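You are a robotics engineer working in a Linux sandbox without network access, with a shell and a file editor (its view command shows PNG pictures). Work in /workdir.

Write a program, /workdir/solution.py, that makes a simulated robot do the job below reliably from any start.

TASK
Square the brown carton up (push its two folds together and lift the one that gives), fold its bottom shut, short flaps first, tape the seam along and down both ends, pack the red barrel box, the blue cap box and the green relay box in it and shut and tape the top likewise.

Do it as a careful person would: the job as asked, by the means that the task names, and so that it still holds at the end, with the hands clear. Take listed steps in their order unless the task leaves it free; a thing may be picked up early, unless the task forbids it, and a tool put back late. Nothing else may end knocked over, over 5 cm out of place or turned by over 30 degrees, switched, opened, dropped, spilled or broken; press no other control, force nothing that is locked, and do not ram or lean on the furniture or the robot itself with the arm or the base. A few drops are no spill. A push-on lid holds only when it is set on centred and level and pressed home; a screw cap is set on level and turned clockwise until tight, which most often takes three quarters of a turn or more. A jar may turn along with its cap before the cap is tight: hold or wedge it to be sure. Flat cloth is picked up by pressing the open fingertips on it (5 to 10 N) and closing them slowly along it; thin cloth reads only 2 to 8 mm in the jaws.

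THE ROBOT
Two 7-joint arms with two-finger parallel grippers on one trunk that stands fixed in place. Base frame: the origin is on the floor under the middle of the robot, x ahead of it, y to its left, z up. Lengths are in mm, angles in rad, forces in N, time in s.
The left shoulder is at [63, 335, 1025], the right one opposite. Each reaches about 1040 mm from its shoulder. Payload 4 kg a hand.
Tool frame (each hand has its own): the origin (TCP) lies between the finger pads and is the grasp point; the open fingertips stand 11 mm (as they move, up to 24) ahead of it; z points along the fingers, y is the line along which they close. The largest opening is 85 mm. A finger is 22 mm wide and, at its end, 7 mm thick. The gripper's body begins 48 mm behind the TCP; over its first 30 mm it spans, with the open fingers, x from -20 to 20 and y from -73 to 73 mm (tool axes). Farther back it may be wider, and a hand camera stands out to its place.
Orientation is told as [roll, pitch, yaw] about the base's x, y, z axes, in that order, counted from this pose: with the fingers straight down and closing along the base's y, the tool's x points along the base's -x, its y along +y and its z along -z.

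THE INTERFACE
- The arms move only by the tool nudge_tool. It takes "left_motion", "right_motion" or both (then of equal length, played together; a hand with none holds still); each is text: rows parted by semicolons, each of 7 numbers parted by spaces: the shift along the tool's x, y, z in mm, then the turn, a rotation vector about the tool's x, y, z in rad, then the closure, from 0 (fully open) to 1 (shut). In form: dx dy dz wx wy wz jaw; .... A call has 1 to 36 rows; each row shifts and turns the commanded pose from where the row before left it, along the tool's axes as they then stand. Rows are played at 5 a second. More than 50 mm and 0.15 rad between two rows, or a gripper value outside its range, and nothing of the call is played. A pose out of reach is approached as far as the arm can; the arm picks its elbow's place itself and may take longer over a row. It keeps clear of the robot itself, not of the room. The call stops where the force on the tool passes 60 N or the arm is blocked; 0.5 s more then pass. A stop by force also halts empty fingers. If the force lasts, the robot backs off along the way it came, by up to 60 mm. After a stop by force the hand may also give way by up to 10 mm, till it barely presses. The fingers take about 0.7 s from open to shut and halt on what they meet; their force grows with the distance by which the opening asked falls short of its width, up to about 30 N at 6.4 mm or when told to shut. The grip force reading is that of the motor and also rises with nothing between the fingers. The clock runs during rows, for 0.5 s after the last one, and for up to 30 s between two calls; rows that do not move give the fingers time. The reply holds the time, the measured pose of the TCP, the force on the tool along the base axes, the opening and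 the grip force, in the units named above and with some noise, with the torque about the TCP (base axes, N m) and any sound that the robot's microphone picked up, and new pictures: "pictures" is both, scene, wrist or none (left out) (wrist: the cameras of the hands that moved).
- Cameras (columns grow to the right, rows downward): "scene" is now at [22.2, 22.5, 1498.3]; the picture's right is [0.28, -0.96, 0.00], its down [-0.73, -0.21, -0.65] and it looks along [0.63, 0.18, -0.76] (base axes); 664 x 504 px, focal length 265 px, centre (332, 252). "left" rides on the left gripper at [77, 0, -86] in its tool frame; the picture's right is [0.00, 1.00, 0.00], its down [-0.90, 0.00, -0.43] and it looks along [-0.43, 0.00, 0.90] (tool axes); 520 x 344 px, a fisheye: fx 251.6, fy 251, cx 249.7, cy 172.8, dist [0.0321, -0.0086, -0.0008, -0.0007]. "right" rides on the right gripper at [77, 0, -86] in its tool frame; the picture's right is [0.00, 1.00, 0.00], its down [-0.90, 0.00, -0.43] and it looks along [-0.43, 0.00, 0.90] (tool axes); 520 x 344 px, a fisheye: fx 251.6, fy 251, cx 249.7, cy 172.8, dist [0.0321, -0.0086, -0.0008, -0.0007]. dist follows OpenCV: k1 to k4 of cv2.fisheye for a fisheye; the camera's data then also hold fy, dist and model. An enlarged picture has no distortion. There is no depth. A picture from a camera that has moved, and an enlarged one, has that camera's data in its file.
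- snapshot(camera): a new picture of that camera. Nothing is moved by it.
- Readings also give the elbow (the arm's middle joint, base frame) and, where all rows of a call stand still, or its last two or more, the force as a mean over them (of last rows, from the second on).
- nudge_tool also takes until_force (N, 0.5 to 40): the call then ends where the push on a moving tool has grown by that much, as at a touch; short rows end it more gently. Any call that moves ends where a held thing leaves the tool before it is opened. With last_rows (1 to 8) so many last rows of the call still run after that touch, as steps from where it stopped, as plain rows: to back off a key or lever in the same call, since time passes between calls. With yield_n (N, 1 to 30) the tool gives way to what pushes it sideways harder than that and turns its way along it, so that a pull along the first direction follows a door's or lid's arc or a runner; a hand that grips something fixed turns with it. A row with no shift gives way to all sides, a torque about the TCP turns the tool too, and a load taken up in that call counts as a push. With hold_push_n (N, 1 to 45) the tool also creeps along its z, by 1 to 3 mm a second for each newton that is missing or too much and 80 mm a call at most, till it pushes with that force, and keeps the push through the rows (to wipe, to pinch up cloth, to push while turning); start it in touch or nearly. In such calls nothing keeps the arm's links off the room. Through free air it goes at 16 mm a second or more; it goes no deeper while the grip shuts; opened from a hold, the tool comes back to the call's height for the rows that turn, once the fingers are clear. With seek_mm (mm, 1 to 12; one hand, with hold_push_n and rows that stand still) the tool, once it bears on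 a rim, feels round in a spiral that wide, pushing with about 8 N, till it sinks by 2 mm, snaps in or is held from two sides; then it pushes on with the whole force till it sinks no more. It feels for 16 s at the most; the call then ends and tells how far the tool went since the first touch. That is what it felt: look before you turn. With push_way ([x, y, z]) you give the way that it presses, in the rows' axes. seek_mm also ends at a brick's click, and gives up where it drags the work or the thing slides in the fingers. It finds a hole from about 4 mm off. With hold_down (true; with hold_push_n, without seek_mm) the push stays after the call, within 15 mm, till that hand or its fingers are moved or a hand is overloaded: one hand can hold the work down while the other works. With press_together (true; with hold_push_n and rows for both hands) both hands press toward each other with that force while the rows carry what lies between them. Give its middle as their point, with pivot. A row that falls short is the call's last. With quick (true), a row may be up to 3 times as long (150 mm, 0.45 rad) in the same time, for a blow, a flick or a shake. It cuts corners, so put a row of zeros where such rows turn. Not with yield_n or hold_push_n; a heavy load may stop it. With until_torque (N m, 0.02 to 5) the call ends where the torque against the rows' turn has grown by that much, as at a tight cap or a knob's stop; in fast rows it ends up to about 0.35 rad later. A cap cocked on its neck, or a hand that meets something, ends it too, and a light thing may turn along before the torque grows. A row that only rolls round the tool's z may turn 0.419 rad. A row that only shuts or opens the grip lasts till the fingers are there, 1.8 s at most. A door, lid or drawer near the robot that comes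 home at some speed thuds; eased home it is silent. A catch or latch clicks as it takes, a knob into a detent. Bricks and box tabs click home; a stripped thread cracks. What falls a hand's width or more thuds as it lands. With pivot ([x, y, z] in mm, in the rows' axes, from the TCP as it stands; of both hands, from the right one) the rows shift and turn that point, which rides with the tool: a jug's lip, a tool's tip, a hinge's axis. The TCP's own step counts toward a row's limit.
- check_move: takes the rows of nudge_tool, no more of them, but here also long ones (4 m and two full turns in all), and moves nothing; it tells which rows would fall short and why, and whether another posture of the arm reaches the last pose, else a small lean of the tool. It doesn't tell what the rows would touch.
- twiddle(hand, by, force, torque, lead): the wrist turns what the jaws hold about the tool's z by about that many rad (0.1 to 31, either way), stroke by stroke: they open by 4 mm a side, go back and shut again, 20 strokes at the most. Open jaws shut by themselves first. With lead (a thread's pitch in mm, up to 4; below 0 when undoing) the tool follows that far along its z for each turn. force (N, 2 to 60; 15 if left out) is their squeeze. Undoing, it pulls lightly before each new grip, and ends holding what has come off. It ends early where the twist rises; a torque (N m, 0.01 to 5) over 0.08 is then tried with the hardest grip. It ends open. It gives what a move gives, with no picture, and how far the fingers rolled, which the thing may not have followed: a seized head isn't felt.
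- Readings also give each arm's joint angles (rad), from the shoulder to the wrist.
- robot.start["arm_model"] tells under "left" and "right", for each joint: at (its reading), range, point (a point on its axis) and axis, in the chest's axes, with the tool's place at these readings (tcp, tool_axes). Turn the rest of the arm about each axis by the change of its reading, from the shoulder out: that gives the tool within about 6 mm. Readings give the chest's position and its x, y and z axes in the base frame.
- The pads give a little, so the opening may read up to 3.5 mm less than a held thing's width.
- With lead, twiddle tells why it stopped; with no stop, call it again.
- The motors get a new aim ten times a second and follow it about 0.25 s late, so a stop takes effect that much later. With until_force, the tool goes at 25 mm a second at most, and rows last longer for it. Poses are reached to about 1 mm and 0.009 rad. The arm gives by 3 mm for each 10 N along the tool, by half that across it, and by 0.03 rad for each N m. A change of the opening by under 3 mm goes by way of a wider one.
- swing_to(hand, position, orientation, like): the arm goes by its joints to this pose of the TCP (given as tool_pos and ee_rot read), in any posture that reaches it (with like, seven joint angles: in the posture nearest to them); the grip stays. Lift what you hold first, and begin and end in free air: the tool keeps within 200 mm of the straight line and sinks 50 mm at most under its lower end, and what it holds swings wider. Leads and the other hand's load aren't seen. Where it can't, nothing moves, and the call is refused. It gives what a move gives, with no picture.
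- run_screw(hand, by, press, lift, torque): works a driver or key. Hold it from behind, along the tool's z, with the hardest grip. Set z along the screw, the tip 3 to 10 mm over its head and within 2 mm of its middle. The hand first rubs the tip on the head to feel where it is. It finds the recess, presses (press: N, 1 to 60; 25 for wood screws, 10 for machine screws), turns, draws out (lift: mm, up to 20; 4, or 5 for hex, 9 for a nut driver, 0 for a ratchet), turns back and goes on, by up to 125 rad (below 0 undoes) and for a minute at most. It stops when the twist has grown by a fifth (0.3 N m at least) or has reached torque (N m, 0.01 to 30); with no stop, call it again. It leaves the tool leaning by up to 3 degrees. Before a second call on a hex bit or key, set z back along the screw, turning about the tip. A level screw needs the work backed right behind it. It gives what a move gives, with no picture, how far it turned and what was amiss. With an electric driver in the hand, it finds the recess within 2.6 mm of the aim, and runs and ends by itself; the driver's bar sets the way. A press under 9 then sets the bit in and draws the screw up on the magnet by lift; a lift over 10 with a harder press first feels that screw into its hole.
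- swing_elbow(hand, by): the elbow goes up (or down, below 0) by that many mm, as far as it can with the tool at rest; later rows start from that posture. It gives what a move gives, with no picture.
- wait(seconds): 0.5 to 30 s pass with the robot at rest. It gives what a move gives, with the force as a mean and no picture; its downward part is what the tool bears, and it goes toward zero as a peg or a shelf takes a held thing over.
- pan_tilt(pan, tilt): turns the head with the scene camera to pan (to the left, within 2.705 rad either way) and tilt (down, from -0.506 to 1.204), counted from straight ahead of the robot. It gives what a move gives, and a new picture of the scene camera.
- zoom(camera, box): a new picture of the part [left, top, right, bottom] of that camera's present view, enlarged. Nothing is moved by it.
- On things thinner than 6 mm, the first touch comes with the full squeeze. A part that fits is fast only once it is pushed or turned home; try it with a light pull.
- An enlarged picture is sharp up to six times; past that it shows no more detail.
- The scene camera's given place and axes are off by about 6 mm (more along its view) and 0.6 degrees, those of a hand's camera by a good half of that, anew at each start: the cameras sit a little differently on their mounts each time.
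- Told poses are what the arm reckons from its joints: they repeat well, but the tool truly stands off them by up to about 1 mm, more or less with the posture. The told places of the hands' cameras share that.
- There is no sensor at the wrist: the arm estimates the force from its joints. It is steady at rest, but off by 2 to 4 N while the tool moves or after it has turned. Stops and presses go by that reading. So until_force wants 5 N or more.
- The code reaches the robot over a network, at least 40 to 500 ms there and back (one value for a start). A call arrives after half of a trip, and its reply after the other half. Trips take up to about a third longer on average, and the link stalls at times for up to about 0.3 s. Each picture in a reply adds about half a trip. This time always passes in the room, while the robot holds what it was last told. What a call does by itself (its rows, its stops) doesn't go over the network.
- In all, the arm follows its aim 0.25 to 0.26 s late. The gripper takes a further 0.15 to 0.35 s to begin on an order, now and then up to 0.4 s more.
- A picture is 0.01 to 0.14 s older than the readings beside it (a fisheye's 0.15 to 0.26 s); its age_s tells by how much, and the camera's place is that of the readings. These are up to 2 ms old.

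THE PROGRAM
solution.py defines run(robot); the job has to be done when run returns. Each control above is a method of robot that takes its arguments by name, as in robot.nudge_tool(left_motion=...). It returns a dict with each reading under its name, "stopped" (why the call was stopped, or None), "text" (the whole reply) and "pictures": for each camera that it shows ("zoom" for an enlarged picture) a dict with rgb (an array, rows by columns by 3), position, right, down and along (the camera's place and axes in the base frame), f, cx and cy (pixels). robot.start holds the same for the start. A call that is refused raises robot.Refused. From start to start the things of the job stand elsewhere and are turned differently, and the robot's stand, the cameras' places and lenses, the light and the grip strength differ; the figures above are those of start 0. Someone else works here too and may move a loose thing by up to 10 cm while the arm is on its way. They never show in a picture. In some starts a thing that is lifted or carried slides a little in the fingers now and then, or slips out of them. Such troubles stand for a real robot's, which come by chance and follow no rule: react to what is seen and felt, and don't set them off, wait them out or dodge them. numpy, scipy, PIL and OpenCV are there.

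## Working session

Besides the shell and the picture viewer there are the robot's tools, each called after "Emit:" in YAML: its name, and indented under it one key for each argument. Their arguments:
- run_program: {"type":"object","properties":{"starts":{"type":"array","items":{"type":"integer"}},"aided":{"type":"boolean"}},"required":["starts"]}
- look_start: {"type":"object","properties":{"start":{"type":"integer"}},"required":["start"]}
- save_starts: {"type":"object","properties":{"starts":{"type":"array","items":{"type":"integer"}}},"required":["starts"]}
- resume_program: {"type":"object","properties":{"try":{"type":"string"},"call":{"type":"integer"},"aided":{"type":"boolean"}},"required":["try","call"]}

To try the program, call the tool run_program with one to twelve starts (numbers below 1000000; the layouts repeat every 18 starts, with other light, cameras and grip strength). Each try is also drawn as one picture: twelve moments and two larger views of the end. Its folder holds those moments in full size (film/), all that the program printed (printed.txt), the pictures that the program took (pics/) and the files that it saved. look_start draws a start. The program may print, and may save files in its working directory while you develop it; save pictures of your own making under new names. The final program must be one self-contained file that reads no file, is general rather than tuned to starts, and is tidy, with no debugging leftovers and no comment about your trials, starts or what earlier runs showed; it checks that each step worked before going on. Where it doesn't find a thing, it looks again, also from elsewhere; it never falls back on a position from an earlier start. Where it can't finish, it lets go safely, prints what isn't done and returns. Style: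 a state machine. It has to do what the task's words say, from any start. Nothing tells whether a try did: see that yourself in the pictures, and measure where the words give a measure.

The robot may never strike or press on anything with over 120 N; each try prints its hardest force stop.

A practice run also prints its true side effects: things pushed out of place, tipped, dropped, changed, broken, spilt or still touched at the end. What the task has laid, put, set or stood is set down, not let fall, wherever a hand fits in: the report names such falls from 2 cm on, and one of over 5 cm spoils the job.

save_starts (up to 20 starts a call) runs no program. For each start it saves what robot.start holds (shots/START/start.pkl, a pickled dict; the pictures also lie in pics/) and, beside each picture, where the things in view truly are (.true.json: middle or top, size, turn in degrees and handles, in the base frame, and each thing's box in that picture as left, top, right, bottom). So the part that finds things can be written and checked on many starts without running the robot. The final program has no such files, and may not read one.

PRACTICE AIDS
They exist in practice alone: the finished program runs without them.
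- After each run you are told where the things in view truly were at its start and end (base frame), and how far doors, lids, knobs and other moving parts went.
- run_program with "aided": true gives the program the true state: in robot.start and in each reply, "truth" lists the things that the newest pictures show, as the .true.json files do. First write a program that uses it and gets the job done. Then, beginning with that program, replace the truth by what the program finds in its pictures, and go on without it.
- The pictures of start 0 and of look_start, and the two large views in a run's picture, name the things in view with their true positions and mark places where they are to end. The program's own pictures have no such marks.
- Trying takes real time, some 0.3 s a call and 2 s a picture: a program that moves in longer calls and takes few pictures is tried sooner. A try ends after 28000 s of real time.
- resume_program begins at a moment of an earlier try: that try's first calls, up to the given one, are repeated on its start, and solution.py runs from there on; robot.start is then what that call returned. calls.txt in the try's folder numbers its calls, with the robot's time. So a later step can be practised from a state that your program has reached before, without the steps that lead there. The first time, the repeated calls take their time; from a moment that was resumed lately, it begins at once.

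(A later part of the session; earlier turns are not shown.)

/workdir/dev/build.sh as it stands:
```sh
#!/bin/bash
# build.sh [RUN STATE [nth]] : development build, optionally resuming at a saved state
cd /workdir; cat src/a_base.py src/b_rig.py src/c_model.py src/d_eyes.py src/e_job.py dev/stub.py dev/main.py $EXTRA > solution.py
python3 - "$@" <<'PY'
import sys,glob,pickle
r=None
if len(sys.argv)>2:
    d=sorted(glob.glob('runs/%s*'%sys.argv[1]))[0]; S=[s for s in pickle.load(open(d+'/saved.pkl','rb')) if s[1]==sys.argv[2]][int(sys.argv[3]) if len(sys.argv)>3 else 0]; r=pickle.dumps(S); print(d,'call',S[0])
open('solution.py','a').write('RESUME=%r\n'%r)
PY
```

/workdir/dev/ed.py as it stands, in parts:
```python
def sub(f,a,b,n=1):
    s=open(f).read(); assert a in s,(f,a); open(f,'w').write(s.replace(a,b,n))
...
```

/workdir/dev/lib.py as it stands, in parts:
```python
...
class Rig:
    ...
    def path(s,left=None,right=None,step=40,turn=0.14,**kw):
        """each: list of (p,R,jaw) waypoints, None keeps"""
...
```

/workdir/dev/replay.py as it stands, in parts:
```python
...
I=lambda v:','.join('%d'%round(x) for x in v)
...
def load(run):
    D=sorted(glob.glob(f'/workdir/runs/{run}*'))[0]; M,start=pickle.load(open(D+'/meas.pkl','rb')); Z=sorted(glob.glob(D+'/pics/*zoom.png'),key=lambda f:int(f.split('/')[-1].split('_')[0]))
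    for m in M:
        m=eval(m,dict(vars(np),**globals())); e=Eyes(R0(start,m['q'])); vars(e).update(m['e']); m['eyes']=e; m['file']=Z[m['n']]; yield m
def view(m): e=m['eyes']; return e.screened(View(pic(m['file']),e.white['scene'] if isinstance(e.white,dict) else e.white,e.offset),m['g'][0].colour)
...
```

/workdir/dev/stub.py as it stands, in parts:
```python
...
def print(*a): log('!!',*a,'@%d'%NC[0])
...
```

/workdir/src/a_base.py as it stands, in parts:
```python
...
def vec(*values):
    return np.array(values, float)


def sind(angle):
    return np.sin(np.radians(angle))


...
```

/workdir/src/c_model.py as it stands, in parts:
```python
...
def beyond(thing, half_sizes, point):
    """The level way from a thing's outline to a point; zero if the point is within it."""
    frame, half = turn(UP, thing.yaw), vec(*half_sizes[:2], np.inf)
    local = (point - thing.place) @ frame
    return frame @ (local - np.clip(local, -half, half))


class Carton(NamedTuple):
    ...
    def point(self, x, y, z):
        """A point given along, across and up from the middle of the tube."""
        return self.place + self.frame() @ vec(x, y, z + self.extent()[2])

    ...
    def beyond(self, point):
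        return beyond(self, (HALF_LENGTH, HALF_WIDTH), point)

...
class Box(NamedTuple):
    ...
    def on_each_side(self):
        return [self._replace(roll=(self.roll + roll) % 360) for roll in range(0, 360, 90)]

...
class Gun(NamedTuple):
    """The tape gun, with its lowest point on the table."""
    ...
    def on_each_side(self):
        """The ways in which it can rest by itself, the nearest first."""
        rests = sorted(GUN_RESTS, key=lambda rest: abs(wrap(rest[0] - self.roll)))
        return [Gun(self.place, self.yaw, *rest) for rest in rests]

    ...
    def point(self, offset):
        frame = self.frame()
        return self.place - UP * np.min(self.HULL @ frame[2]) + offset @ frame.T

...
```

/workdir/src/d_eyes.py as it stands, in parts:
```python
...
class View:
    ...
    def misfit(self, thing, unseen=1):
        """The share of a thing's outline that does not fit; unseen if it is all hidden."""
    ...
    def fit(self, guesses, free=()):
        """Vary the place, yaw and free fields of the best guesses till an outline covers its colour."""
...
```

```bash
cd /workdir && sed -n 346,700p src/e_job.py; cat src/f_run.py
```

```text
        """Let two folded flaps take a set, and let them go."""
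        rig, carton = self.rig, self.carton
        rig.wait(CREASE_TIME)
        rig.both(lambda h: [on_flap(carton, kind, h, a) for a in np.linspace(.8 * angle, angle / 2, 5)])
        rig.both(lambda h: [rig.aim[h].moved(80 * UP)])
        self.park()
        self.carton = self.eyes.find(carton._replace(**{kind: SET * angle}), carton, free=('long',))

    def taping_pose(self):
        """The carton with its seam turned so that the right arm reaches both ends."""
        yaw = ((512 if self.packed else 532) - self.taping_spot[0]) / 6.1
        return self.carton._replace(place=self.taping_spot, yaw=yaw, shear=0)

    def stands_to_tape(self):
        goal = self.taping_pose()
        return distance(self.carton, goal) < 12 and abs(self.carton.yaw - goal.yaw) < 4

    def turn_by_flaps(self, goal):
        def pose(hand, carton, height, jaw):
            point = carton.point(60 * SIDE[hand] - 15, HALF_WIDTH * SIDE[hand], LONG_HINGE + 62 + height)
            return Pose(point, carton.frame() @ axes(-UP, AHEAD), jaw)

        self.look('shear')
        self.steer(pose, goal)

    def turn_to_tape(self):
        self.turn_by_flaps(self.taping_pose())
        return self.fold_long

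    def fold_long(self):
        """Fold the long flaps down on the short ones."""
        rig, carton = self.rig, self.look('shear', 'long')

        def pose(hand, angle, gap=0):
            return on_flap(carton, 'long', hand, angle, gap)

        if distance(carton, self.taping_pose()) > 30 and carton.long < 10:
            return self.turn_to_tape
        self.hover(lambda h: pose(h, 0, 20).moved(50 * UP))
        rig.go('right', pose('right', 0, 20))
        if self.packed:
            # Over the boxes the short flaps take too little set, and would jam the long ones.
            # The left hand holds them down, and the carton still, until one long flap lies on them.
            tip = carton.place + carton.frame() @ vec(0, 31, FLOOR + self.packed[-1].size()[2] - 8)
            hold = tips_at(tip, carton.frame() @ axes(-UP, LEFT), .75)
            rig.go('left', pose('left', 0, 20).moved(65 * UP), hold.moved(180 * UP), hold.moved(70 * UP))
            rig.go('left', hold, touch=20)
            rig.go('right', *(pose('right', a) for a in np.linspace(0, 60, 9)), step=4, guard=40)
            rig.go('left', hold.moved(180 * UP), pose('left', 0, 20).moved(65 * UP), step=15)
            rig.go('right', *(pose('right', a, (60 - a) / 4) for a in np.linspace(60, 90, 5)), step=12)
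        rig.go('left', pose('left', 0, 20))
        hands = HANDS[:1] if self.packed else HANDS
        rig.move({h: [pose(h, a, -a / 18) for a in np.linspace(0, 90, 12)] for h in hands}, step=5, guard=28)
        self.release_flaps('long', 90)
        if self.carton.long < 35:
            raise Trouble('the long flaps are not folded')
        self.done(f'fold the {self.upper_side()} shut')
        return self.take_gun

    # Taping.

    def gun_is_home(self):
        """Find the gun, which may lean on something after a fall, and tell whether it is in its place."""
        gun = self.eyes.find(*self.gun.on_each_side(), free=('roll', 'pitch'))
        rest = gun.on_each_side()[0]
        leans = abs(wrap(gun.roll - rest.roll)) > 25 or abs(gun.pitch - rest.pitch) > 10
        self.gun = gun if leans else self.eyes.find(rest)
        return distance(self.gun, self.gun_home) < 30 and abs(wrap(self.gun.yaw - self.gun_home.yaw)) < 12

    def fetch_gun(self):
        """Slide a gun that has been moved or dropped back to its place."""
        self.park()
        if self.gun_is_home():
            if self.gun.roll:
                return self.flip_gun if self.gun.roll == 180 else self.tip_gun
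            return self.take_gun if self.to_do else None
        gun, home = self.gun, self.gun_home
        angle = np.clip(wrap(home.yaw - gun.yaw), -100, 100)
        facing = AHEAD if abs(wrap(gun.yaw + angle / 2)) < 80 else -AHEAD
        turning = [gun.on_each_side()[0]._replace(place=home.place, yaw=gun.yaw + a) for a in np.linspace(0, angle, 7)]

        def pose(held, lift=2):
            x, y, z = held.point(GUN_NECK)
            return Pose(vec(x, y, max(z, TABLE + 34) + lift), turn(UP, held.yaw) @ axes(-UP, facing), .4)

        self.pick('right', gun, pose(gun, 0), GUN_WIDTHS + vec(12, 20) * abs(sind(gun.roll)))
        self.put('right', *map(pose, (gun, gun._replace(place=home.place), *turning)), jaw=.4)
        self.gun = turning[-1]
        return self.fetch_gun

    def tip_gun(self):
        """Ease a gun that stands on its edge over, so that it lies hub up."""
        rig, hub = self.rig, self.gun.frame() @ UP
        beside = tips_at(self.gun.point(GUN_ROLL) + 55 * hub + 35 * UP, axes(-UP, AHEAD), SHUT)
        rig.swing('right', beside.moved(140 * UP))
        rig.go('right', beside, guard=15)
        rig.go('right', beside.moved(-90 * hub), guard=15)
        self.gun = self.gun._replace(place=self.gun.place - 75 * hub, roll=0)
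        return self.fetch_gun

    def flip_gun(self):
        """Lift an upside-down gun by the end of its handle, turn it round and lay it hub up.

        The handle swivels between the fingers.
        """
        gun, length = self.gun, (GUN_ROLLER - GUN_HEEL)[0]

        def pose(foot, yaw, pitch):
            lean = np.interp(pitch, (0, 55, 125, 180), (0, -42, 42, 0))
            R = turn(UP, yaw) @ turn(LEFT, lean) @ axes(-UP, AHEAD)
            height = (GUN_HALF_WIDTH * abs(cosd(pitch)) + (length + ROLLER_RADIUS) * sind(pitch)
                      + np.interp(pitch, (45, 70, 110, 135), (0, 45, 45, 0)))
            heel = foot + turn(UP, yaw) @ vec(-length * cosd(pitch), 0, height)
            return Pose(heel - np.interp(pitch, (0, 180), (9, 21)) * R[:, 2], R, .4)

        first, yaw = vec(*gun.point(GUN_HEEL + length * AHEAD)[:2], TABLE), wrap(gun.yaw)
        foot = vec(660, gun.place[1] + 25, TABLE)
        self.pick('right', gun, pose(first, yaw, -2.3), GUN_WIDTHS)
        self.put('right', pose(first, yaw, 2), *(pose(foot, yaw, a) for a in np.linspace(2, 90, 12)),
                 *(pose(foot, a, 90) for a in np.linspace(yaw, -155, 3)),
                 *(pose(foot, -155, a) for a in np.linspace(90, 180, 10)), jaw=.4)
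        return self.fetch_gun

    def take_gun(self):
        """Grip the gun's handle, and raise it with its roller down."""
        self.look('shear', 'long')
        if not self.stands_to_tape():
            self.carry(self.taping_pose())
            return self.take_gun
        if not self.gun_is_home() or self.gun.roll:
            return self.fetch_gun
        path = gun_raising(self.gun, 1)
        self.pick('right', self.gun, path[0].gripping(.4), GUN_WIDTHS)
        self.hub = self.eyes.hub()
        self.rig.go('right', *path, step=12)
        return self.tape

    def check_gun(self):
        if np.sum(self.eyes.hub() != self.hub) > .25 * np.sum(self.hub):
            raise Trouble('the tape gun has slid in the fingers')

    def tape(self):
        """Roll tape up the far end, along the seam and down the near end, and cut it there."""
        rig, carton, frame = self.rig, self.carton, self.carton.frame()
        wall = HALF_LENGTH + SKIN + ROLLER_RADIUS

        def at(x, z, lean, y=0):
            return gun_pose(carton.top(x, y, z), frame @ turn(LEFT, lean) @ GUN_UPRIGHT)

        def roll(*points, step=5):
            rig.go('right', *(at(*point) for point in points), step=step, guard=38)

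        # The left hand holds the flaps down and the carton still, first ahead of the gun, then behind it.
        both_flaps = tips_at(carton.top(-85, 0, -10), frame @ axes(vec(.35, 0, -1), AHEAD), .3, edge=-1)
        far_half = tips_at(carton.top(75, 20, -10), axes(vec(-.12, -.5, -.85), frame @ AHEAD), SHUT)
        self.check_gun()
        self.eyes.confirm(carton)
        rig.swing('left', both_flaps.moved(140 * UP))
        rig.go('left', both_flaps.moved(70 * UP))
        rig.go('left', both_flaps, step=8)
        for point in ((50, 50, 0, -170), (wall, 45, 10), (wall + 12, 10, 20), (wall + 4, -37, 40)):
            rig.go('right', at(*point), step=15)
            self.check_gun()
        roll((wall - 9, -40, 42), (wall - 13, 2, 45), step=4)
        roll((wall + 2, 0, 40), (wall + 2, 12, 15), (118, 18, 0), (103, 18, -8))
        self.check_gun()
        roll((103, 6, -8), (10, 6, -8), (10, 11, -8))
        rig.go('left', both_flaps.moved(40 * UP), both_flaps.moved(frame @ vec(0, 90, 50)),
               far_half.moved(frame @ vec(-100, 70, 50)), step=15)
        roll((10, 6, -8), (-60, 6, -8))
        rig.go('left', far_half.moved(frame @ vec(0, 40, 45)), far_half.moved(20 * UP), far_half, step=12)
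        roll((-104, 6, -8), (-106, 17, -8))
        self.check_gun()
        roll((-120, 15, -50), (-wall - 4, 5, -72), (-wall - 4, -6, -72))
        roll((9 - wall, -13, -72), (13 - wall, -41, -72), step=4)
        rig.heard.clear()
        for lean in (-50, -45, -41, -37, -33):
            rig.go('right', at(6 - wall, -38, lean))
            if 'snap' in rig.heard and 'rip' not in rig.heard:
                break
            rig.heard.clear()
        rig.go('right', at(-wall - 15, -38, lean), step=15)
        rig.go('left', far_half.moved(60 * UP), step=15)
        return self.lay_gun_down

    def lay_gun_down(self):
        """Take the gun off the carton and lay it in its place, feeling for the table in case it has slid."""
        rig, carton = self.rig, self.carton
        frame = rig.aim['right'].R @ GUN_HAND.T
        roller = rig.aim['right'].p + frame @ (GUN_ROLLER - GUN_GRIP - 20 * AHEAD)
        beside = carton.frame() @ LEFT * min(0, (carton.place - roller) @ carton.frame() @ LEFT - 150)
        if beside.any():
            clear = gun_pose(roller, blend(frame, GUN_UPRIGHT, .5))
            rig.go('right', clear, clear.moved(beside + 30 * UP), step=15)
        path = gun_raising(self.gun_home, LIFT_OFF)[::-1]
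        rig.go('right', path[0].moved(120 * UP), step=15)
        rig.go('right', path[0], touch=8)
        slid = (rig.aim['right'].p - path[0].p)[2] / sind(90 * LIFT_OFF)
        self.gun = self.gun_home
        self.put('right', *(pose.moved(-slid * pose.R @ GUN_HAND.T @ AHEAD) for pose in path), jaw=.4)
        return self.inspect_tape

    def inspect_tape(self):
        """See that tape covers the seam and runs down both ends; else tape again."""
        carton, end = self.look('shear', 'long'), HALF_LENGTH + SKIN
        view, across = self.eyes.view_of([carton]), carton.frame() @ LEFT
        faintest = min(view.contrast(*carton.seam()),
                       view.contrast(carton.top(-end, 0, -15), carton.top(-end, 0, -48), across))
        if faintest > TAPE_CONTRAST:
            behind = Pose(carton.top(end, 0, 45), carton.frame() @ axes(vec(0, .4, -1), AHEAD), .5)
            self.rig.swing('right', behind.moved(50 * UP))
            self.rig.go('right', self.rig.within_reach('right', behind))
            view = self.eyes.from_hand('right')
            faintest = view.contrast(carton.top(end, 0, -15), carton.top(end, 0, -48), across)
        if faintest <= TAPE_CONTRAST or carton.long < 75:
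            print(f'inspect_tape: the {self.upper_side()} is not wholly taped')
            return self.take_gun
        self.carton = carton._replace(short=90, long=90)
        self.done(f'tape the {self.upper_side()}')
        return self.fetch_gun if self.packed else self.turn_over

    # Packing.

    def turn_over(self):
        """Give the carton a quarter turn toward standing on its taped bottom."""
        carton = self.before_tumble = self.look()
        if abs(carton.place[0] - self.turning_spot[0]) > 55:
            self.carry(carton._replace(place=self.turning_spot, yaw=0))
        else:
            self.carry(Carton('on end' if carton.stance == 'inverted' else 'upright', self.turning_spot, 0), -90)
        return self.check_stance

    def turn_to_pack(self):
        self.turn_by_flaps(Carton('upright', self.packing_spot, 90))
        return self.take_box

    def in_carton(self, y, z, jaw):
        """The hand with a box so far to the left of the carton's middle and above its floor."""
        frame = turn(UP, self.carton.yaw - 90)
        point = self.carton.place + frame @ vec(0, y, FLOOR + BOX_GRIP + z)
        return Pose(point, frame @ turn(AHEAD, y / 9) @ BOX_HAND, jaw)

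    def take_box(self):
        """Find the next box and pick it up."""
        carton = self.look('shear')
        if np.linalg.norm(carton.place - self.packing_spot) > 30 or abs(carton.yaw - 90) > 10:
            return self.turn_to_pack
        if not self.loose:
            return self.fold_short
        try:
            box = self.eyes.find(*self.loose[0].on_each_side())
        except Trouble:
            return self.look_inside
        self.loose = [box, *(self.eyes.measure([other]) or other for other in self.loose[1:])]
        if self.room_at(box) < 0:
            return self.drag_box
        self.pick('left', box, box.grasp(), BOX_WIDTHS)
        return self.pack_box

    def room_at(self, box):
        """How much room and reach the hand has to spare in picking up a box."""
        grasp = box.grasp()
        fingers = [grasp.p + side * 38 * grasp.R[:, 1] for side in (-1, 1)]
        return min(np.linalg.norm(self.carton.beyond(box.place)) - 90,
                   720 - self.rig.arms['left'].stretch(grasp.moved(20 * UP)),
                   *(np.linalg.norm(other.beyond(finger)) - 15 for other in self.loose[1:] for finger in fingers))

    def drag_box(self):
        """Press the fingertips on the next box, and draw it to the nearest place with room and reach."""
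        rig, box = self.rig, self.loose[0]
        front = min(box.place[0], self.taping_spot[0] - 80)
        goals = [box._replace(place=box.place + turn(UP, angle) @ LEFT * length)
                 for length in range(40, 241, 20) for angle in range(0, 360, 30)]
        goal = max((goal for goal in goals if goal.place[0] >= front), key=lambda goal: min(self.room_at(goal), 20))
        outward = self.carton.beyond(box.place)
        lean = unit(outward) if 0 < np.linalg.norm(outward) < 90 else -AHEAD
        press = tips_at(box.place + (box.size()[2] - 3) * UP, axes(-UP - .47 * lean, AHEAD), SHUT)
        rig.swing('left', press.moved(190 * UP))
        rig.go('left', press.moved(30 * UP), guard=15)
        self.eyes.confirm(box)
        rig.go('left', press, press.moved(goal.place - box.place), step=8)
        self.loose[0] = goal
        return self.take_box

    def look_inside(self):
        """Look in the carton for a box that is not on the table, and take it up again."""
        rig, box = self.rig, self.loose[0]
        rig.swing('left', self.in_carton(0, 200, .3).moved(-30 * AHEAD))
        view, floor = self.eyes.from_hand('left'), self.carton.place + FLOOR * UP
        view.clear = view.draw(self.carton.solids(view.eye)[:1])
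        if np.sum(view.mask(box.colour)) < 200 * view.scale(floor) ** 2:
            print(f'look_inside: the {box.name} is not to be seen')
            return self.take_box
        box = view.fit_near(floor + 20 * UP, 140, box._replace(place=floor).on_each_side())
        graspable = view.misfit(box) < 2 * Eyes.WORST_FIT and abs(wrap(box.yaw, 180)) < 35
        if graspable and self.visits[self.look_inside] < 3:
            y = (box.place - floor) @ self.carton.frame() @ AHEAD
            self.pick('left', box, self.in_carton(y, 0, .25), BOX_WIDTHS)
            return self.pack_box
        return self.count_packed()

    def pack_box(self):
        """Set the box down in the carton: the first on the right, the next on the left, the last between."""
        rig, y = self.rig, (-44, 44, 0)[len(self.packed)]
        over = self.in_carton(0, 185, SHUT)
        raised = rig.aim['left'].moved(UP * (over.p - rig.aim['left'].p)[2])
        rig.go('left', rig.within_reach('left', raised), over.moved(260 * LEFT), step=20)
        self.carton = self.eyes.find(self.carton)
        rig.go('left', self.in_carton(0, 185, SHUT), step=20)
        rig.go('left', self.in_carton(.8 * y, 120, SHUT), guard=12)
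        rig.go('left', self.in_carton(y, 60, SHUT), guard=12)
        rig.go('left', self.in_carton(y, -1, SHUT), touch=12)
        if (rig.aim['left'].p - self.in_carton(y, 0, SHUT).p)[2] > 22 and self.visits[self.pack_box] < 3:
            print('pack_box: another box is in the way')
            self.put_box_back()
            return self.make_room
        self.put('left', rig.aim['left'].moved(UP), jaw=.33)
        rig.go('left', rig.aim['left'].moved(36 * UP), self.in_carton(0, 70, .33), self.in_carton(0, 200, .33), step=15)
        return self.count_packed()

    def count_packed(self):
        self.packed.append(self.loose.pop(0))
        self.done(f'pack the {self.packed[-1].name}')
        return self.make_room if len(self.packed) == 2 else self.take_box

    def make_room(self):
        """Part the boxes with opening fingers, which does not push the carton away."""
        rig = self.rig
        self.look()
        rig.swing('left', self.in_carton(0, 200, .95))
        rig.go('left', self.in_carton(0, 70, .95), step=15)
        if not rig.go('left', self.in_carton(0, 4, .95), touch=20):
            rig.go('left', *(self.in_carton(0, reach_of_tips(jaw) - 20, jaw) for jaw in np.linspace(.8, 0, 9)))
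            rig.go('left', self.in_carton(0, 0, .33))
        rig.go('left', self.in_carton(0, 200, .33), step=20)
        return self.take_box

    def put_box_back(self):
        rig, grasp = self.rig, self.loose[0].grasp()
        self.park()
        rig.swing('left', grasp.gripping(SHUT).moved(80 * UP))
        rig.go('left', grasp.gripping(SHUT), touch=8)
        self.put('left', rig.aim['left'], jaw=grasp.jaw)


def run(robot):
    job = Job(robot)
    job.run(job.survey)
```

Emit:
resume_program:
  try: "064_start1022"
  call: 493
  aided: true

```text
start 1022: the program ran to its end; ended at 1342 s after 66 calls; force stops 0; side effects: none; picture: runs/070_start1022/film.png
truly, at the start (base frame, mm): brown carton middle [458.0, -50.0, 742.0], turned -99.0 degrees; red barrel box middle [501.0, 179.0, 755.0], turned 8.0 degrees; brown carton inside top [417.0, -44.0, 818.0], turned -99.0 degrees; blue cap box middle [470.0, 330.0, 758.0], turned 57.0 degrees; green relay box middle [652.0, 195.0, 756.0], turned 164.0 degrees; brown carton front top flap middle [544.0, -64.0, 742.0], turned to 0.0 degrees (shut 90.0, open 0.0); brown carton left top flap middle [545.0, -29.0, 748.0], turned to 0.0 degrees (shut 90.0, open 0.0); brown carton back top flap middle [520.0, -212.0, 751.0], turned to 0.0 degrees (shut 90.0, open 0.0); brown carton left wall middle [464.0, -16.0, 748.0], turned to 2.0 degrees (shut 90.0, open 0.0); brown carton back wall middle [435.0, -198.0, 751.0], turned to 178.0 degrees (shut 90.0, open 0.0); leaflet middle [772.0, -105.0, 873.0], turned -86.0 degrees; brown carton front bottom flap middle [373.0, -37.0, 742.0], turned to 0.0 degrees (shut 90.0, open 0.0); brown carton left bottom flap middle [383.0, -3.0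, 748.0], turned to 0.0 degrees (shut 90.0, open 0.0); brown carton back bottom flap middle [349.0, -185.0, 751.0], turned to 0.0 degrees (shut 90.0, open 0.0); red tape gun middle [459.0, -431.0, 769.0], turned 10.0 degrees
truly, at the end (base frame, mm): brown carton middle [344.0, -16.0, 790.0], turned 23.0 degrees; red tape gun middle [463.0, -246.0, 805.0], turned -48.0 degrees; brown carton back top flap middle [388.0, -122.0, 838.0], turned to 90.2 degrees (shut 90.0, open 0.0); brown carton back wall middle [403.0, -157.0, 790.0], turned to 90.0 degrees (shut 90.0, open 0.0); brown carton left top flap middle [306.0, -115.0, 834.0], turned to 90.0 degrees (shut 90.0, open 0.0); brown carton right top flap middle [441.0, -58.0, 834.0], turned to 90.0 degrees (shut 90.0, open 0.0); brown carton front top flap middle [359.0, -51.0, 838.0], turned to 90.3 degrees (shut 90.0, open 0.0); brown carton left wall middle [270.0, -130.0, 790.0], turned to 90.0 degrees (shut 90.0, open 0.0); brown carton right wall middle [477.0, -43.0, 790.0], turned to 90.0 degrees (shut 90.0, open 0.0)
truly, parts that move: brown carton front top flap turns from 90 (shut) to 0 (open) degrees: 0 at the start, 0 to 90.4 on the way, 90.3 at the end; brown carton left top flap turns from 90 (shut) to 0 (open) degrees: 0 at the start, 0 to 90.1 on the way, 90 at the end; brown carton back top flap turns from 90 (shut) to 0 (open) degrees: 0 at the start, 0 to 90.2 on the way, 90.2 at the end; brown carton left wall turns from 90 (shut) to 0 (open) degrees: 2 at the start, 2 to 90.1 on the way, 90 at the end; brown carton back wall turns from 90 (shut) to 0 (open) degrees: 178 at the start, 89.9 to 178 on the way, 90 at the end; brown carton front bottom flap turns from 90 (shut) to 0 (open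) degrees: 0 at the start, 0 to 0 on the way, 0 at the end; brown carton left bottom flap turns from 90 (shut) to 0 (open) degrees: 0 at the start, 0 to 0 on the way, 0 at the end; brown carton back bottom flap turns from 90 (shut) to 0 (open) degrees: 0 at the start, 0 to 0 on the way, 0 at the end
```

```bash
cd /workdir && cat runs/070_start1022/log.txt | cut -c1-150 | head -70
```

```text
  see m uprigh 372,-86,23,-1,90,87 m0.08 e-1,1,0
== fetch_gun 2
  SEE m orange 446,-272,114,-105,-34 m0.32 e-17,-29,172
  SEE m orange 446,-273,114,-105,-34 m0.32 e-17,-30,172
  see m orange 462,-244,-57,-21,24 m0.06 e-1,-1,1
  see c orange 462,-244,-58,-21,24 m0.04 e-1,-1,0
  AT fetch_gun:16/pick:10
!! fetch_gun: the tape gun is not well between the fingers @14
== recover 14
== fetch_gun 15
  see m orange 460,-247,-55,-21,24 m0.06 e0,-1,1
  see c orange 460,-247,-55,-21,24 m0.04 e0,-1,1
  AT fetch_gun:16/pick:10
!! fetch_gun: the tape gun is not well between the fingers @26
== recover 26
== fetch_gun 27
  see m orange 461,-247,-54,-20,23 m0.05 e0,-1,0
  see c orange 461,-247,-53,-20,23 m0.03 e0,-1,1
  AT fetch_gun:16/pick:10
!! fetch_gun: the tape gun is not well between the fingers @38
== recover 38
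== fetch_gun 39
  see m orange 461,-247,-51,-20,24 m0.06 e-1,-2,1
  see c orange 460,-246,-51,-20,24 m0.04 e-2,-1,1
  AT fetch_gun:16/pick:10
!! fetch_gun: the tape gun is not well between the fingers @50
== recover 50
== fetch_gun 51
  see m orange 461,-246,-49,-20,23 m0.06 e-1,0,0
  see c orange 460,-246,-49,-20,23 m0.02 e-2,0,0
  AT fetch_gun:16/pick:10
!! fetch_gun: the tape gun is not well between the fingers @62
!! Not done: put the tape gun back @66
```

View /workdir/runs/070_start1022/film.png

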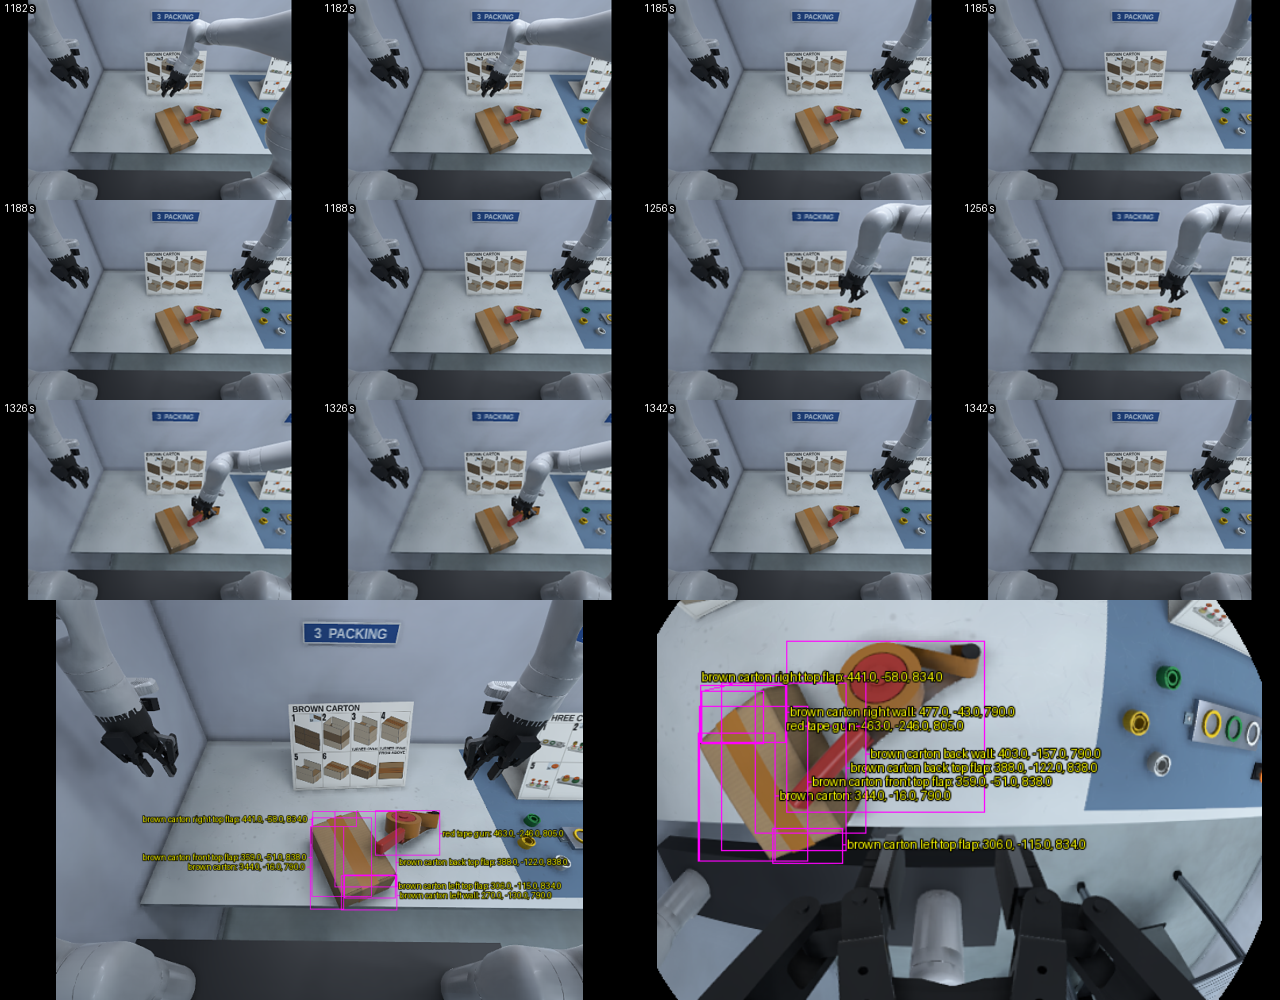

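```bash
cd /workdir && grep -E "pick:(6|7)" runs/070_start1022/trace.txt | cut -c1-220
```

```text
12 nudge_t fetch_gun:16/pick:6 t1205 l p430,350,1090 q-6,14,0,156,0,144,6 F-2,-1,-1 w43| r p420,-208,838 q-28,66,-89,200,71,82,-202 F-1,0,1 w51| C344,-16,790 y23 t90  
13 nudge_t fetch_gun:16/pick:7 t1207 l p430,350,1090 q-6,14,0,156,0,144,6 F-2,-2,-1 w43| r p420,-209,838 q-28,66,-88,200,71,82,-202 F-2,-1,0 w22| C344,-16,790 y23 t90  
24 nudge_t fetch_gun:16/pick:6 t1236 l p430,350,1090 q-6,14,0,156,0,144,6 F-1,0,-3 w43| r p416,-213,837 q-30,66,-89,202,72,82,-198 F0,0,1 w52| C344,-16,790 y23 t90  
25 nudge_t fetch_gun:16/pick:7 t1238 l p430,350,1090 q-6,14,0,156,0,144,6 F-2,-1,-3 w43| r p416,-212,837 q-29,66,-88,202,72,81,-199 F0,0,0 w22| C344,-16,790 y23 t90  
36 nudge_t fetch_gun:16/pick:6 t1267 l p430,350,1090 q-6,14,0,156,0,144,6 F-4,-1,-1 w43| r p416,-213,836 q-31,67,-90,202,73,81,-196 F0,-1,0 w52| C344,-16,790 y23 t90  
37 nudge_t fetch_gun:16/pick:7 t1269 l p430,350,1090 q-6,14,0,156,0,144,6 F-4,-1,-1 w43| r p415,-214,835 q-30,67,-90,202,73,82,-196 F0,-1,-1 w22| C344,-16,790 y23 t90  
48 nudge_t fetch_gun:16/pick:6 t1298 l p430,350,1090 q-6,14,0,156,0,144,6 F-2,-1,-1 w43| r p414,-216,839 q-32,66,-91,202,72,82,-191 F1,-1,0 w51| C344,-16,790 y23 t90  
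49 nudge_t fetch_gun:16/pick:7 t1300 l p430,350,1090 q-6,14,0,156,0,144,6 F-2,-1,-1 w43| r p414,-216,838 q-32,66,-91,202,72,82,-191 F0,-1,-1 w22| C344,-16,790 y23 t90  
60 nudge_t fetch_gun:16/pick:6 t1329 l p430,350,1090 q-6,14,0,156,0,144,6 F-3,0,-2 w43| r p413,-216,835 q-31,66,-91,203,74,81,-189 F-2,0,0 w52| C344,-16,790 y23 t90  
61 nudge_t fetch_gun:16/pick:7 t1330 l p430,350,1090 q-6,14,0,156,0,144,6 F-3,0,-1 w43| r p413,-217,835 q-31,67,-90,203,73,82,-189 F-2,-1,-1 w22| C344,-16,790 y23 t90  
```

Emit:
resume_program:
  try: "064_start1045"
  call: 464
  aided: true

```text
start 1045: the program ran to its end; ended at 1366 s after 124 calls; force stops 0; side effects: none; picture: runs/071_start1045/film.png
truly, at the start (base frame, mm): brown carton middle [529.0, 109.0, 742.0], turned -77.0 degrees; red barrel box middle [394.0, 294.0, 755.0], turned 75.0 degrees; brown carton inside top [488.0, 100.0, 818.0], turned -77.0 degrees; blue cap box middle [565.0, 398.0, 758.0], turned -170.0 degrees; green relay box middle [695.0, 322.0, 756.0], turned 142.0 degrees; brown carton back bottom flap middle [478.0, -56.0, 751.0], turned to 0.0 degrees (shut 90.0, open 0.0); brown carton back wall middle [562.0, -37.0, 751.0], turned to 178.0 degrees (shut 90.0, open 0.0); brown carton front bottom flap middle [445.0, 90.0, 742.0], turned to 0.0 degrees (shut 90.0, open 0.0); brown carton left bottom flap middle [441.0, 125.0, 748.0], turned to 0.0 degrees (shut 90.0, open 0.0); brown carton left wall middle [521.0, 143.0, 748.0], turned to 2.0 degrees (shut 90.0, open 0.0); brown carton back top flap middle [647.0, -18.0, 751.0], turned to 0.0 degrees (shut 90.0, open 0.0); brown carton front top flap middle [613.0, 128.0, 742.0], turned to 0.0 degrees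 (shut 90.0, open 0.0); brown carton left top flap middle [602.0, 161.0, 748.0], turned to 0.0 degrees (shut 90.0, open 0.0); leaflet middle [787.0, 38.0, 873.0], turned -79.0 degrees; red tape gun middle [509.0, -381.0, 769.0], turned 10.0 degrees
truly, at the end (base frame, mm): brown carton middle [404.0, -9.0, 790.0], turned 15.0 degrees; red tape gun middle [510.0, -378.0, 769.0], turned 10.0 degrees; brown carton back top flap middle [433.0, -121.0, 838.0], turned to 90.2 degrees (shut 90.0, open 0.0); brown carton back wall middle [443.0, -158.0, 790.0], turned to 89.9 degrees (shut 90.0, open 0.0); brown carton left top flap middle [352.0, -103.0, 834.0], turned to 90.0 degrees (shut 90.0, open 0.0); brown carton right top flap middle [494.0, -65.0, 834.0], turned to 90.0 degrees (shut 90.0, open 0.0); brown carton front top flap middle [413.0, -46.0, 838.0], turned to 90.3 degrees (shut 90.0, open 0.0); brown carton left wall middle [315.0, -113.0, 790.0], turned to 90.1 degrees (shut 90.0, open 0.0); brown carton right wall middle [531.0, -55.0, 790.0], turned to 90.1 degrees (shut 90.0, open 0.0); wide-bore barrel middle [500.0, -610.0, 752.0], turned -90.0 degrees
truly, parts that move: brown carton back bottom flap turns from 90 (shut) to 0 (open) degrees: 0 at the start, 0 to 90.1 on the way, 90.1 at the end; brown carton back wall turns from 90 (shut) to 0 (open) degrees: 178 at the start, 89.9 to 178 on the way, 89.9 at the end; brown carton front bottom flap turns from 90 (shut) to 0 (open) degrees: 0 at the start, 0 to 0 on the way, 0 at the end; brown carton left bottom flap turns from 90 (shut) to 0 (open) degrees: 0 at the start, 0 to 0 on the way, 0 at the end; brown carton left wall turns from 90 (shut) to 0 (open) degrees: 2 at the start, 2 to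 90.1 on the way, 90.1 at the end; brown carton back top flap turns from 90 (shut) to 0 (open) degrees: 0 at the start, 0 to 90.3 on the way, 90.2 at the end; brown carton front top flap turns from 90 (shut) to 0 (open) degrees: 0 at the start, 0 to 90.3 on the way, 90.3 at the end; brown carton left top flap turns from 90 (shut) to 0 (open) degrees: 0 at the start, 0 to 90 on the way, 90 at the end
```

```bash
cd /workdir && cat runs/071_start1045/log.txt | cut -c1-110 | head -50; cat dev/ed.py; python3 - <<'E'
import sys; sys.path.insert(0,'dev')
from ed import *
sub(J,"GUN_WIDTHS + vec(12, 20) * abs(sind(gun.roll))","GUN_WIDTHS + vec(0, 20 * abs(sind(gun.roll)))")
E
EXTRA=dev/x_064.py dev/build.sh
```

```text
  see m uprigh 422,-83,14,-2,90,58 m0.08 e0,1,-1
== fetch_gun 2
  SEE m orange 495,-372,81,265,-28 m0.17 e-17,8,8
  see m orange 508,-378,73,270,-21 m0.15 e-4,2,0
  SEE c orange 508,-378,73,270,-21 m0.18 e-4,2,0
  INHAND red tape  13,-17,-8 tilt 90 @11 fetch_gun:17/put:2 w34
== fetch_gun 12
  SEE m orange 461,-350,22,34,-39 m0.17 e-48,33,12
  SEE m orange 460,-351,22,34,-39 m0.17 e-49,32,12
  SEE c orange 460,-351,21,34,-39 m0.13 e-49,32,11
  AT fetch_gun:16/pick:10
!! fetch_gun: the tape gun is not well between the fingers @24
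== recover 24
== fetch_gun 25
  SEE m orange 506,-363,7,273,-15 m0.10 e-3,7,-3
  SEE m orange 507,-362,7,273,-15 m0.11 e-2,8,-3
  see m orange 508,-365,10,270,-21 m0.12 e-1,5,0
== tip_gun 31
== fetch_gun 35
  see m orange 516,-463,-34,2,2 m0.11 e-3,5,0
  see m orange 516,-463,-34,2,2 m0.11 e-3,5,0
  see m orange 520,-467,-34,0,0 m0.11 e1,1,0
  see c orange 520,-468,-34,0,0 m0.05 e1,0,0
  INHAND red tape  9,0,-19 tilt 1 @48 fetch_gun:17/put:2 w22
== fetch_gun 49
  see m orange 510,-378,10,-1,0 m0.12 e1,2,0
  see m orange 511,-378,10,0,0 m0.13 e2,2,0
== take_gun 54
  see m uprigh 422,-83,14,-2,90,57 m0.08 e0,1,-1
  see m orange 509,-377,9,0,1 m0.12 e0,3,-1
  see m orange 510,-378,10,0,0 m0.12 e1,2,0
  see c orange 510,-380,9,0,0 m0.09 e1,0,-1
== tape 67
  H3
  see c uprigh 422,-83,14,-2,90,57 m0.08 e0,1,-1
  H2
  H3
  H3
  H3
  H4
  H2
== lay_gun_down 104
== inspect_tape 109
  see m uprigh 423,-83,14,-2,90,92 m0.08 e0,0,-1
  C0.32
  C0.14
  C0.14
== fetch_gun 120
  see m orange 511,-376,10,-1,0 m0.12 e1,2,0
  see m orange 511,-376,11,0,0 m0.12 e1,2,1
def sub(f,a,b,n=1):
    s=open(f).read(); assert a in s,(f,a); open(f,'w').write(s.replace(a,b,n))
A='/workdir/src/a_base.py'; B='/workdir/src/b_rig.py'; M='/workdir/src/c_model.py'; E='/workdir/src/d_eyes.py'; J='/workdir/src/e_job.py'; S='/workdir/dev/stub.py'
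```

```bash
cd /workdir && cat dev/replay.py; cat dev/logs.py; cat dev/ends.py; cat dev/mont.py; ls runs/071_start1045/pics | head -40 | tr '\n' ' '
```

```text
import sys,json,glob,pickle,numpy as np
from PIL import Image
for f in ('a_base','b_rig','c_model','d_eyes'): exec(open(f'/workdir/src/{f}.py').read())
I=lambda v:','.join('%d'%round(x) for x in v)
def pic(f):
    d=json.load(open(f[:-3]+'json')); d['rgb']=np.array(Image.open(f).convert('RGB')); return d
class R0:
    def __init__(s,start,q): s.arms={h:Arm(h,start) for h in HANDS}; s.joints=q.get; s.reply={'pictures':{}}
def load(run):
    D=sorted(glob.glob(f'/workdir/runs/{run}*'))[0]; M,start=pickle.load(open(D+'/meas.pkl','rb')); Z=sorted(glob.glob(D+'/pics/*zoom.png'),key=lambda f:int(f.split('/')[-1].split('_')[0]))
    for m in M:
        m=eval(m,dict(vars(np),**globals())); e=Eyes(R0(start,m['q'])); vars(e).update(m['e']); m['eyes']=e; m['file']=Z[m['n']]; yield m
def view(m): e=m['eyes']; return e.screened(View(pic(m['file']),e.white['scene'] if isinstance(e.white,dict) else e.white,e.offset),m['g'][0].colour)
def overlay(m,v,thing):
    im=pic(m['file'])['rgb']; k=v.mask(thing.colour)>0; im[k]=im[k]*.7+(0,70,0); im[v.clear==0]=im[v.clear==0]*.6+(0,0,90)
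    cv2.drawContours(im,cv2.findContours(v.draw(thing.solids(v.eye)),cv2.RETR_LIST,cv2.CHAIN_APPROX_NONE)[0],-1,(255,0,255),2); return im
def show(ims,cols=4,w=380):
    ims=[cv2.resize(i,(w,w*504//664),interpolation=cv2.INTER_AREA) for i in ims]; cols=min(cols,len(ims)); ims+=[0*ims[0]]*(-len(ims)%cols)
    Image.fromarray(np.vstack([np.hstack(ims[k:k+cols]) for k in range(0,len(ims),cols)])).save('/workdir/pics/m.png')
import sys,glob,re
R=sorted(glob.glob('/workdir/runs/*')); pre=sys.argv[1] if len(sys.argv)>1 else R[-1].split('/')[-1][:3]
AB=dict(survey='sv',lay_out='lo',square='sq',check_stance='cs',true_up='tu',fold_short='fs',turn_to_tape='tt',fold_long='fl',take_gun='tg',tape='T',lay_gun_down='lg',inspect_tape='it',turn_over='to',turn_to_pack='tp',take_box='tb',pack_box='pb',fetch_gun='fg',recover='rec',make_room='mr')
for d in R:
    if not d.split('/')[-1].startswith(pre): continue
    out=[]
    for l in open(d+'/log.txt'):
        w=l.split()
        if w[0]=='==': out.append(AB.get(w[1],w[1]))
        elif len(sys.argv)<3 and (re.fullmatch(r'H\d',w[0]) or w[0]=='!!' and w[2]=='stopped' or w[:3]==['SEE','m','lying'] and len(out)==1): pass
        elif w[0] not in('see','cal') or len(sys.argv)>2: out.append(' '.join(w) if len(w)==1 else '['+' '.join(w).replace('stopped in ','').replace('the force on the tool','F').replace(' hand','')[:90]+']')
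    print(d.split('/')[-1],' '.join(out).replace('sv lo lo sq cs tu tu fs tt fl tg T','A').replace('to cs to cs tp tb pb tb pb mr tb pb tb fs tt fl tg T','B')[:9999 if len(sys.argv)>2 else 1300])
"""montage of the tape inspections (bottom near, bottom far, top near, top far) of each try of a run"""
import sys,glob,json,numpy as np,cv2
from PIL import Image
ims=[]
for D in sorted(glob.glob('/workdir/runs/%s*'%sys.argv[1])):
    Z=sorted(glob.glob(D+'/pics/*zoom.png'),key=lambda f:int(f.split('/')[-1].split('_')[0])); J=[json.load(open(f[:-3]+'json')) for f in Z]
    far=[k for k,j in enumerate(J) if j['position'][2]<1200 and j['along'][1]>.1 and j['along'][0]<-.25 and j['along'][2]<-.75 and J[k-1]['position'][2]>1300 and j['position'][1]>-200]
    pick=[far[0],far[-1]] if len(far)>1 else far
    row=[]
    for k in pick:
        for i in (k-1,k):
            im=cv2.resize(np.array(Image.open(Z[i]).convert('RGB')),(170,129),interpolation=cv2.INTER_AREA); im=np.uint8(255*(im/255.)**.7); row.append(im)
    row+=[np.zeros((129,170,3),np.uint8)]*(4-len(row)); row=np.hstack(row); cv2.putText(row,D.split('start')[-1]+' n%d'%len(far),(2,12),0,.45,(255,255,0),1); ims.append(row)
ims+=[0*ims[0]]*(len(ims)%2)
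Image.fromarray(np.vstack([np.hstack(ims[k:k+2]) for k in range(0,len(ims),2)])).save('/workdir/pics/m.png')
import sys,glob
from PIL import Image, ImageDraw
def mont(files,out,cols=3,w=None):
    ims=[Image.open(f).convert('RGB') for f in files]
    if w: ims=[i.resize((w,int(i.height*w/i.width)),Image.LANCZOS) for i in ims]
    W=max(i.width for i in ims); rows=[ims[k:k+cols] for k in range(0,len(ims),cols)]
    Hs=[max(i.height for i in r) for r in rows]
    M=Image.new('RGB',(W*min(cols,len(ims)),sum(Hs))); d=ImageDraw.Draw(M)
    for k,(i,f) in enumerate(zip(ims,files)):
        x,y=(k%cols)*W,sum(Hs[:k//cols]); M.paste(i,(x,y)); d.rectangle([x,y,x+95,y+12],fill='black'); d.text((x+2,y),f.split('/')[-1][:-4],fill='yellow')
    M.save(out)
if __name__=='__main__':
    cols=int(sys.argv[1]); w=int(sys.argv[2]); mont(sys.argv[3:],'/workdir/pics/m.png',cols,w or None)
519_scene.json 519_scene.png 520_zoom.json 520_zoom.png 521_zoom.json 521_zoom.png 522_zoom.json 522_zoom.png 526_zoom.json 526_zoom.png 534_zoom.json 534_zoom.png 535_zoom.json 535_zoom.png 539_zoom.json 539_zoom.png 547_zoom.json 547_zoom.png 548_zoom.json 548_zoom.png 549_zoom.json 549_zoom.png 558_zoom.json 558_zoom.png 559_zoom.json 559_zoom.png 560_zoom.json 560_zoom.png 564_zoom.json 564_zoom.png 572_zoom.json 572_zoom.png 573_zoom.json 573_zoom.png 574_zoom.json 574_zoom.png 575_zoom.json 575_zoom.png 576_zoom.json 576_zoom.png 
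```

Emit:
resume_program:
  try: "064_start1022"
  call: 493
  aided: true

```text
start 1022: the program ran to its end; ended at 1225 s after 20 calls; force stops 0; side effects: none; picture: runs/072_start1022/film.png
truly, at the start (base frame, mm): brown carton middle [458.0, -50.0, 742.0], turned -99.0 degrees; red barrel box middle [501.0, 179.0, 755.0], turned 8.0 degrees; brown carton inside top [417.0, -44.0, 818.0], turned -99.0 degrees; blue cap box middle [470.0, 330.0, 758.0], turned 57.0 degrees; green relay box middle [652.0, 195.0, 756.0], turned 164.0 degrees; brown carton front top flap middle [544.0, -64.0, 742.0], turned to 0.0 degrees (shut 90.0, open 0.0); brown carton left top flap middle [545.0, -29.0, 748.0], turned to 0.0 degrees (shut 90.0, open 0.0); brown carton back top flap middle [520.0, -212.0, 751.0], turned to 0.0 degrees (shut 90.0, open 0.0); brown carton left wall middle [464.0, -16.0, 748.0], turned to 2.0 degrees (shut 90.0, open 0.0); brown carton back wall middle [435.0, -198.0, 751.0], turned to 178.0 degrees (shut 90.0, open 0.0); leaflet middle [772.0, -105.0, 873.0], turned -86.0 degrees; brown carton front bottom flap middle [373.0, -37.0, 742.0], turned to 0.0 degrees (shut 90.0, open 0.0); brown carton left bottom flap middle [383.0, -3.0, 748.0], turned to 0.0 degrees (shut 90.0, open 0.0); brown carton back bottom flap middle [349.0, -185.0, 751.0], turned to 0.0 degrees (shut 90.0, open 0.0); red tape gun middle [459.0, -431.0, 769.0], turned 10.0 degrees
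truly, at the end (base frame, mm): brown carton middle [344.0, -16.0, 790.0], turned 23.0 degrees; red tape gun middle [454.0, -433.0, 769.0], turned 10.0 degrees; brown carton back top flap middle [388.0, -122.0, 838.0], turned to 90.2 degrees (shut 90.0, open 0.0); brown carton back wall middle [403.0, -157.0, 790.0], turned to 89.9 degrees (shut 90.0, open 0.0); brown carton left top flap middle [306.0, -115.0, 834.0], turned to 90.0 degrees (shut 90.0, open 0.0); brown carton right top flap middle [441.0, -58.0, 834.0], turned to 90.0 degrees (shut 90.0, open 0.0); brown carton front top flap middle [359.0, -51.0, 838.0], turned to 90.3 degrees (shut 90.0, open 0.0); brown carton left wall middle [270.0, -130.0, 790.0], turned to 90.1 degrees (shut 90.0, open 0.0); brown carton right wall middle [477.0, -43.0, 790.0], turned to 90.1 degrees (shut 90.0, open 0.0)
truly, parts that move: brown carton front top flap turns from 90 (shut) to 0 (open) degrees: 0 at the start, 0 to 90.4 on the way, 90.3 at the end; brown carton left top flap turns from 90 (shut) to 0 (open) degrees: 0 at the start, 0 to 90.1 on the way, 90 at the end; brown carton back top flap turns from 90 (shut) to 0 (open) degrees: 0 at the start, 0 to 90.2 on the way, 90.2 at the end; brown carton left wall turns from 90 (shut) to 0 (open) degrees: 2 at the start, 2 to 90.1 on the way, 90.1 at the end; brown carton back wall turns from 90 (shut) to 0 (open) degrees: 178 at the start, 89.9 to 178 on the way, 89.9 at the end; brown carton front bottom flap turns from 90 (shut) to 0 (open) degrees: 0 at the start, 0 to 0 on the way, 0 at the end; brown carton left bottom flap turns from 90 (shut) to 0 (open) degrees: 0 at the start, 0 to 0 on the way, 0 at the end; brown carton back bottom flap turns from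 90 (shut) to 0 (open) degrees: 0 at the start, 0 to 0 on the way, 0 at the end
```

```bash
cd /workdir && cat > /tmp/t.py <<'E'
exec(open('/workdir/dev/replay.py').read())
for run in ('071_start1045','070_start1022'):
  for m in load(run):
    r=m['r']
    if not isinstance(r,Gun) or not m['free']: continue
    c=m['eyes'].known['brown']
    gap=min(np.linalg.norm(c.beyond(p)) for p in r.point(Gun.HULL))
    v=view(m); r2=v.fit(r.on_each_side())
    print(run[:3],I([*r.place[:2],r.yaw,r.roll,r.pitch]),'m%.2f'%m['m'],'gap %.0f'%gap,'| rests',I([*r2.place[:2],r2.yaw,r2.roll]),'m%.2f'%v.misfit(r2),'true',I([*m['t'].place[:2],m['t'].yaw]))
E
python3 /tmp/t.py
```

```text
071 495,-372,81,265,-28 m0.17 gap 110 | rests 508,-378,74,270 m0.15 true 512,-380,73
071 461,-350,22,34,-39 m0.17 gap 123 | rests 509,-378,10,270 m0.12 true 509,-383,10
071 460,-351,22,34,-39 m0.17 gap 123 | rests 509,-378,11,270 m0.12 true 509,-383,10
071 506,-363,7,273,-15 m0.10 gap 185 | rests 508,-365,10,270 m0.10 true 509,-370,10
071 507,-362,7,273,-15 m0.11 gap 184 | rests 509,-366,10,270 m0.12 true 509,-370,10
071 516,-463,-34,2,2 m0.11 gap 205 | rests 520,-467,-34,0 m0.11 true 519,-468,-34
071 516,-463,-34,2,2 m0.11 gap 205 | rests 520,-467,-34,0 m0.11 true 519,-468,-34
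071 510,-378,10,-1,0 m0.12 gap 171 | rests 510,-378,10,0 m0.12 true 509,-380,10
071 509,-377,9,0,1 m0.12 gap 170 | rests 511,-378,10,0 m0.12 true 509,-380,10
071 511,-376,10,-1,0 m0.12 gap 169 | rests 512,-376,10,0 m0.13 true 510,-378,10
070 446,-272,114,-105,-34 m0.32 gap 22 | rests 467,-275,111,90 m0.38 true 463,-243,-58
070 446,-273,114,-105,-34 m0.32 gap 24 | rests 469,-277,110,90 m0.38 true 463,-243,-58
070 462,-244,-57,-21,24 m0.06 gap 0 | rests 478,-239,-67,0 m0.24 true 463,-243,-58
070 460,-247,-55,-21,24 m0.06 gap 0 | rests 474,-242,-64,0 m0.23 true 460,-246,-56
070 461,-247,-54,-20,23 m0.05 gap 0 | rests 473,-242,-61,0 m0.22 true 461,-246,-54
070 461,-247,-51,-20,24 m0.06 gap 0 | rests 472,-241,-59,0 m0.22 true 462,-245,-52
070 461,-246,-49,-20,23 m0.06 gap 0 | rests 470,-242,-55,0 m0.21 true 462,-246,-49
```

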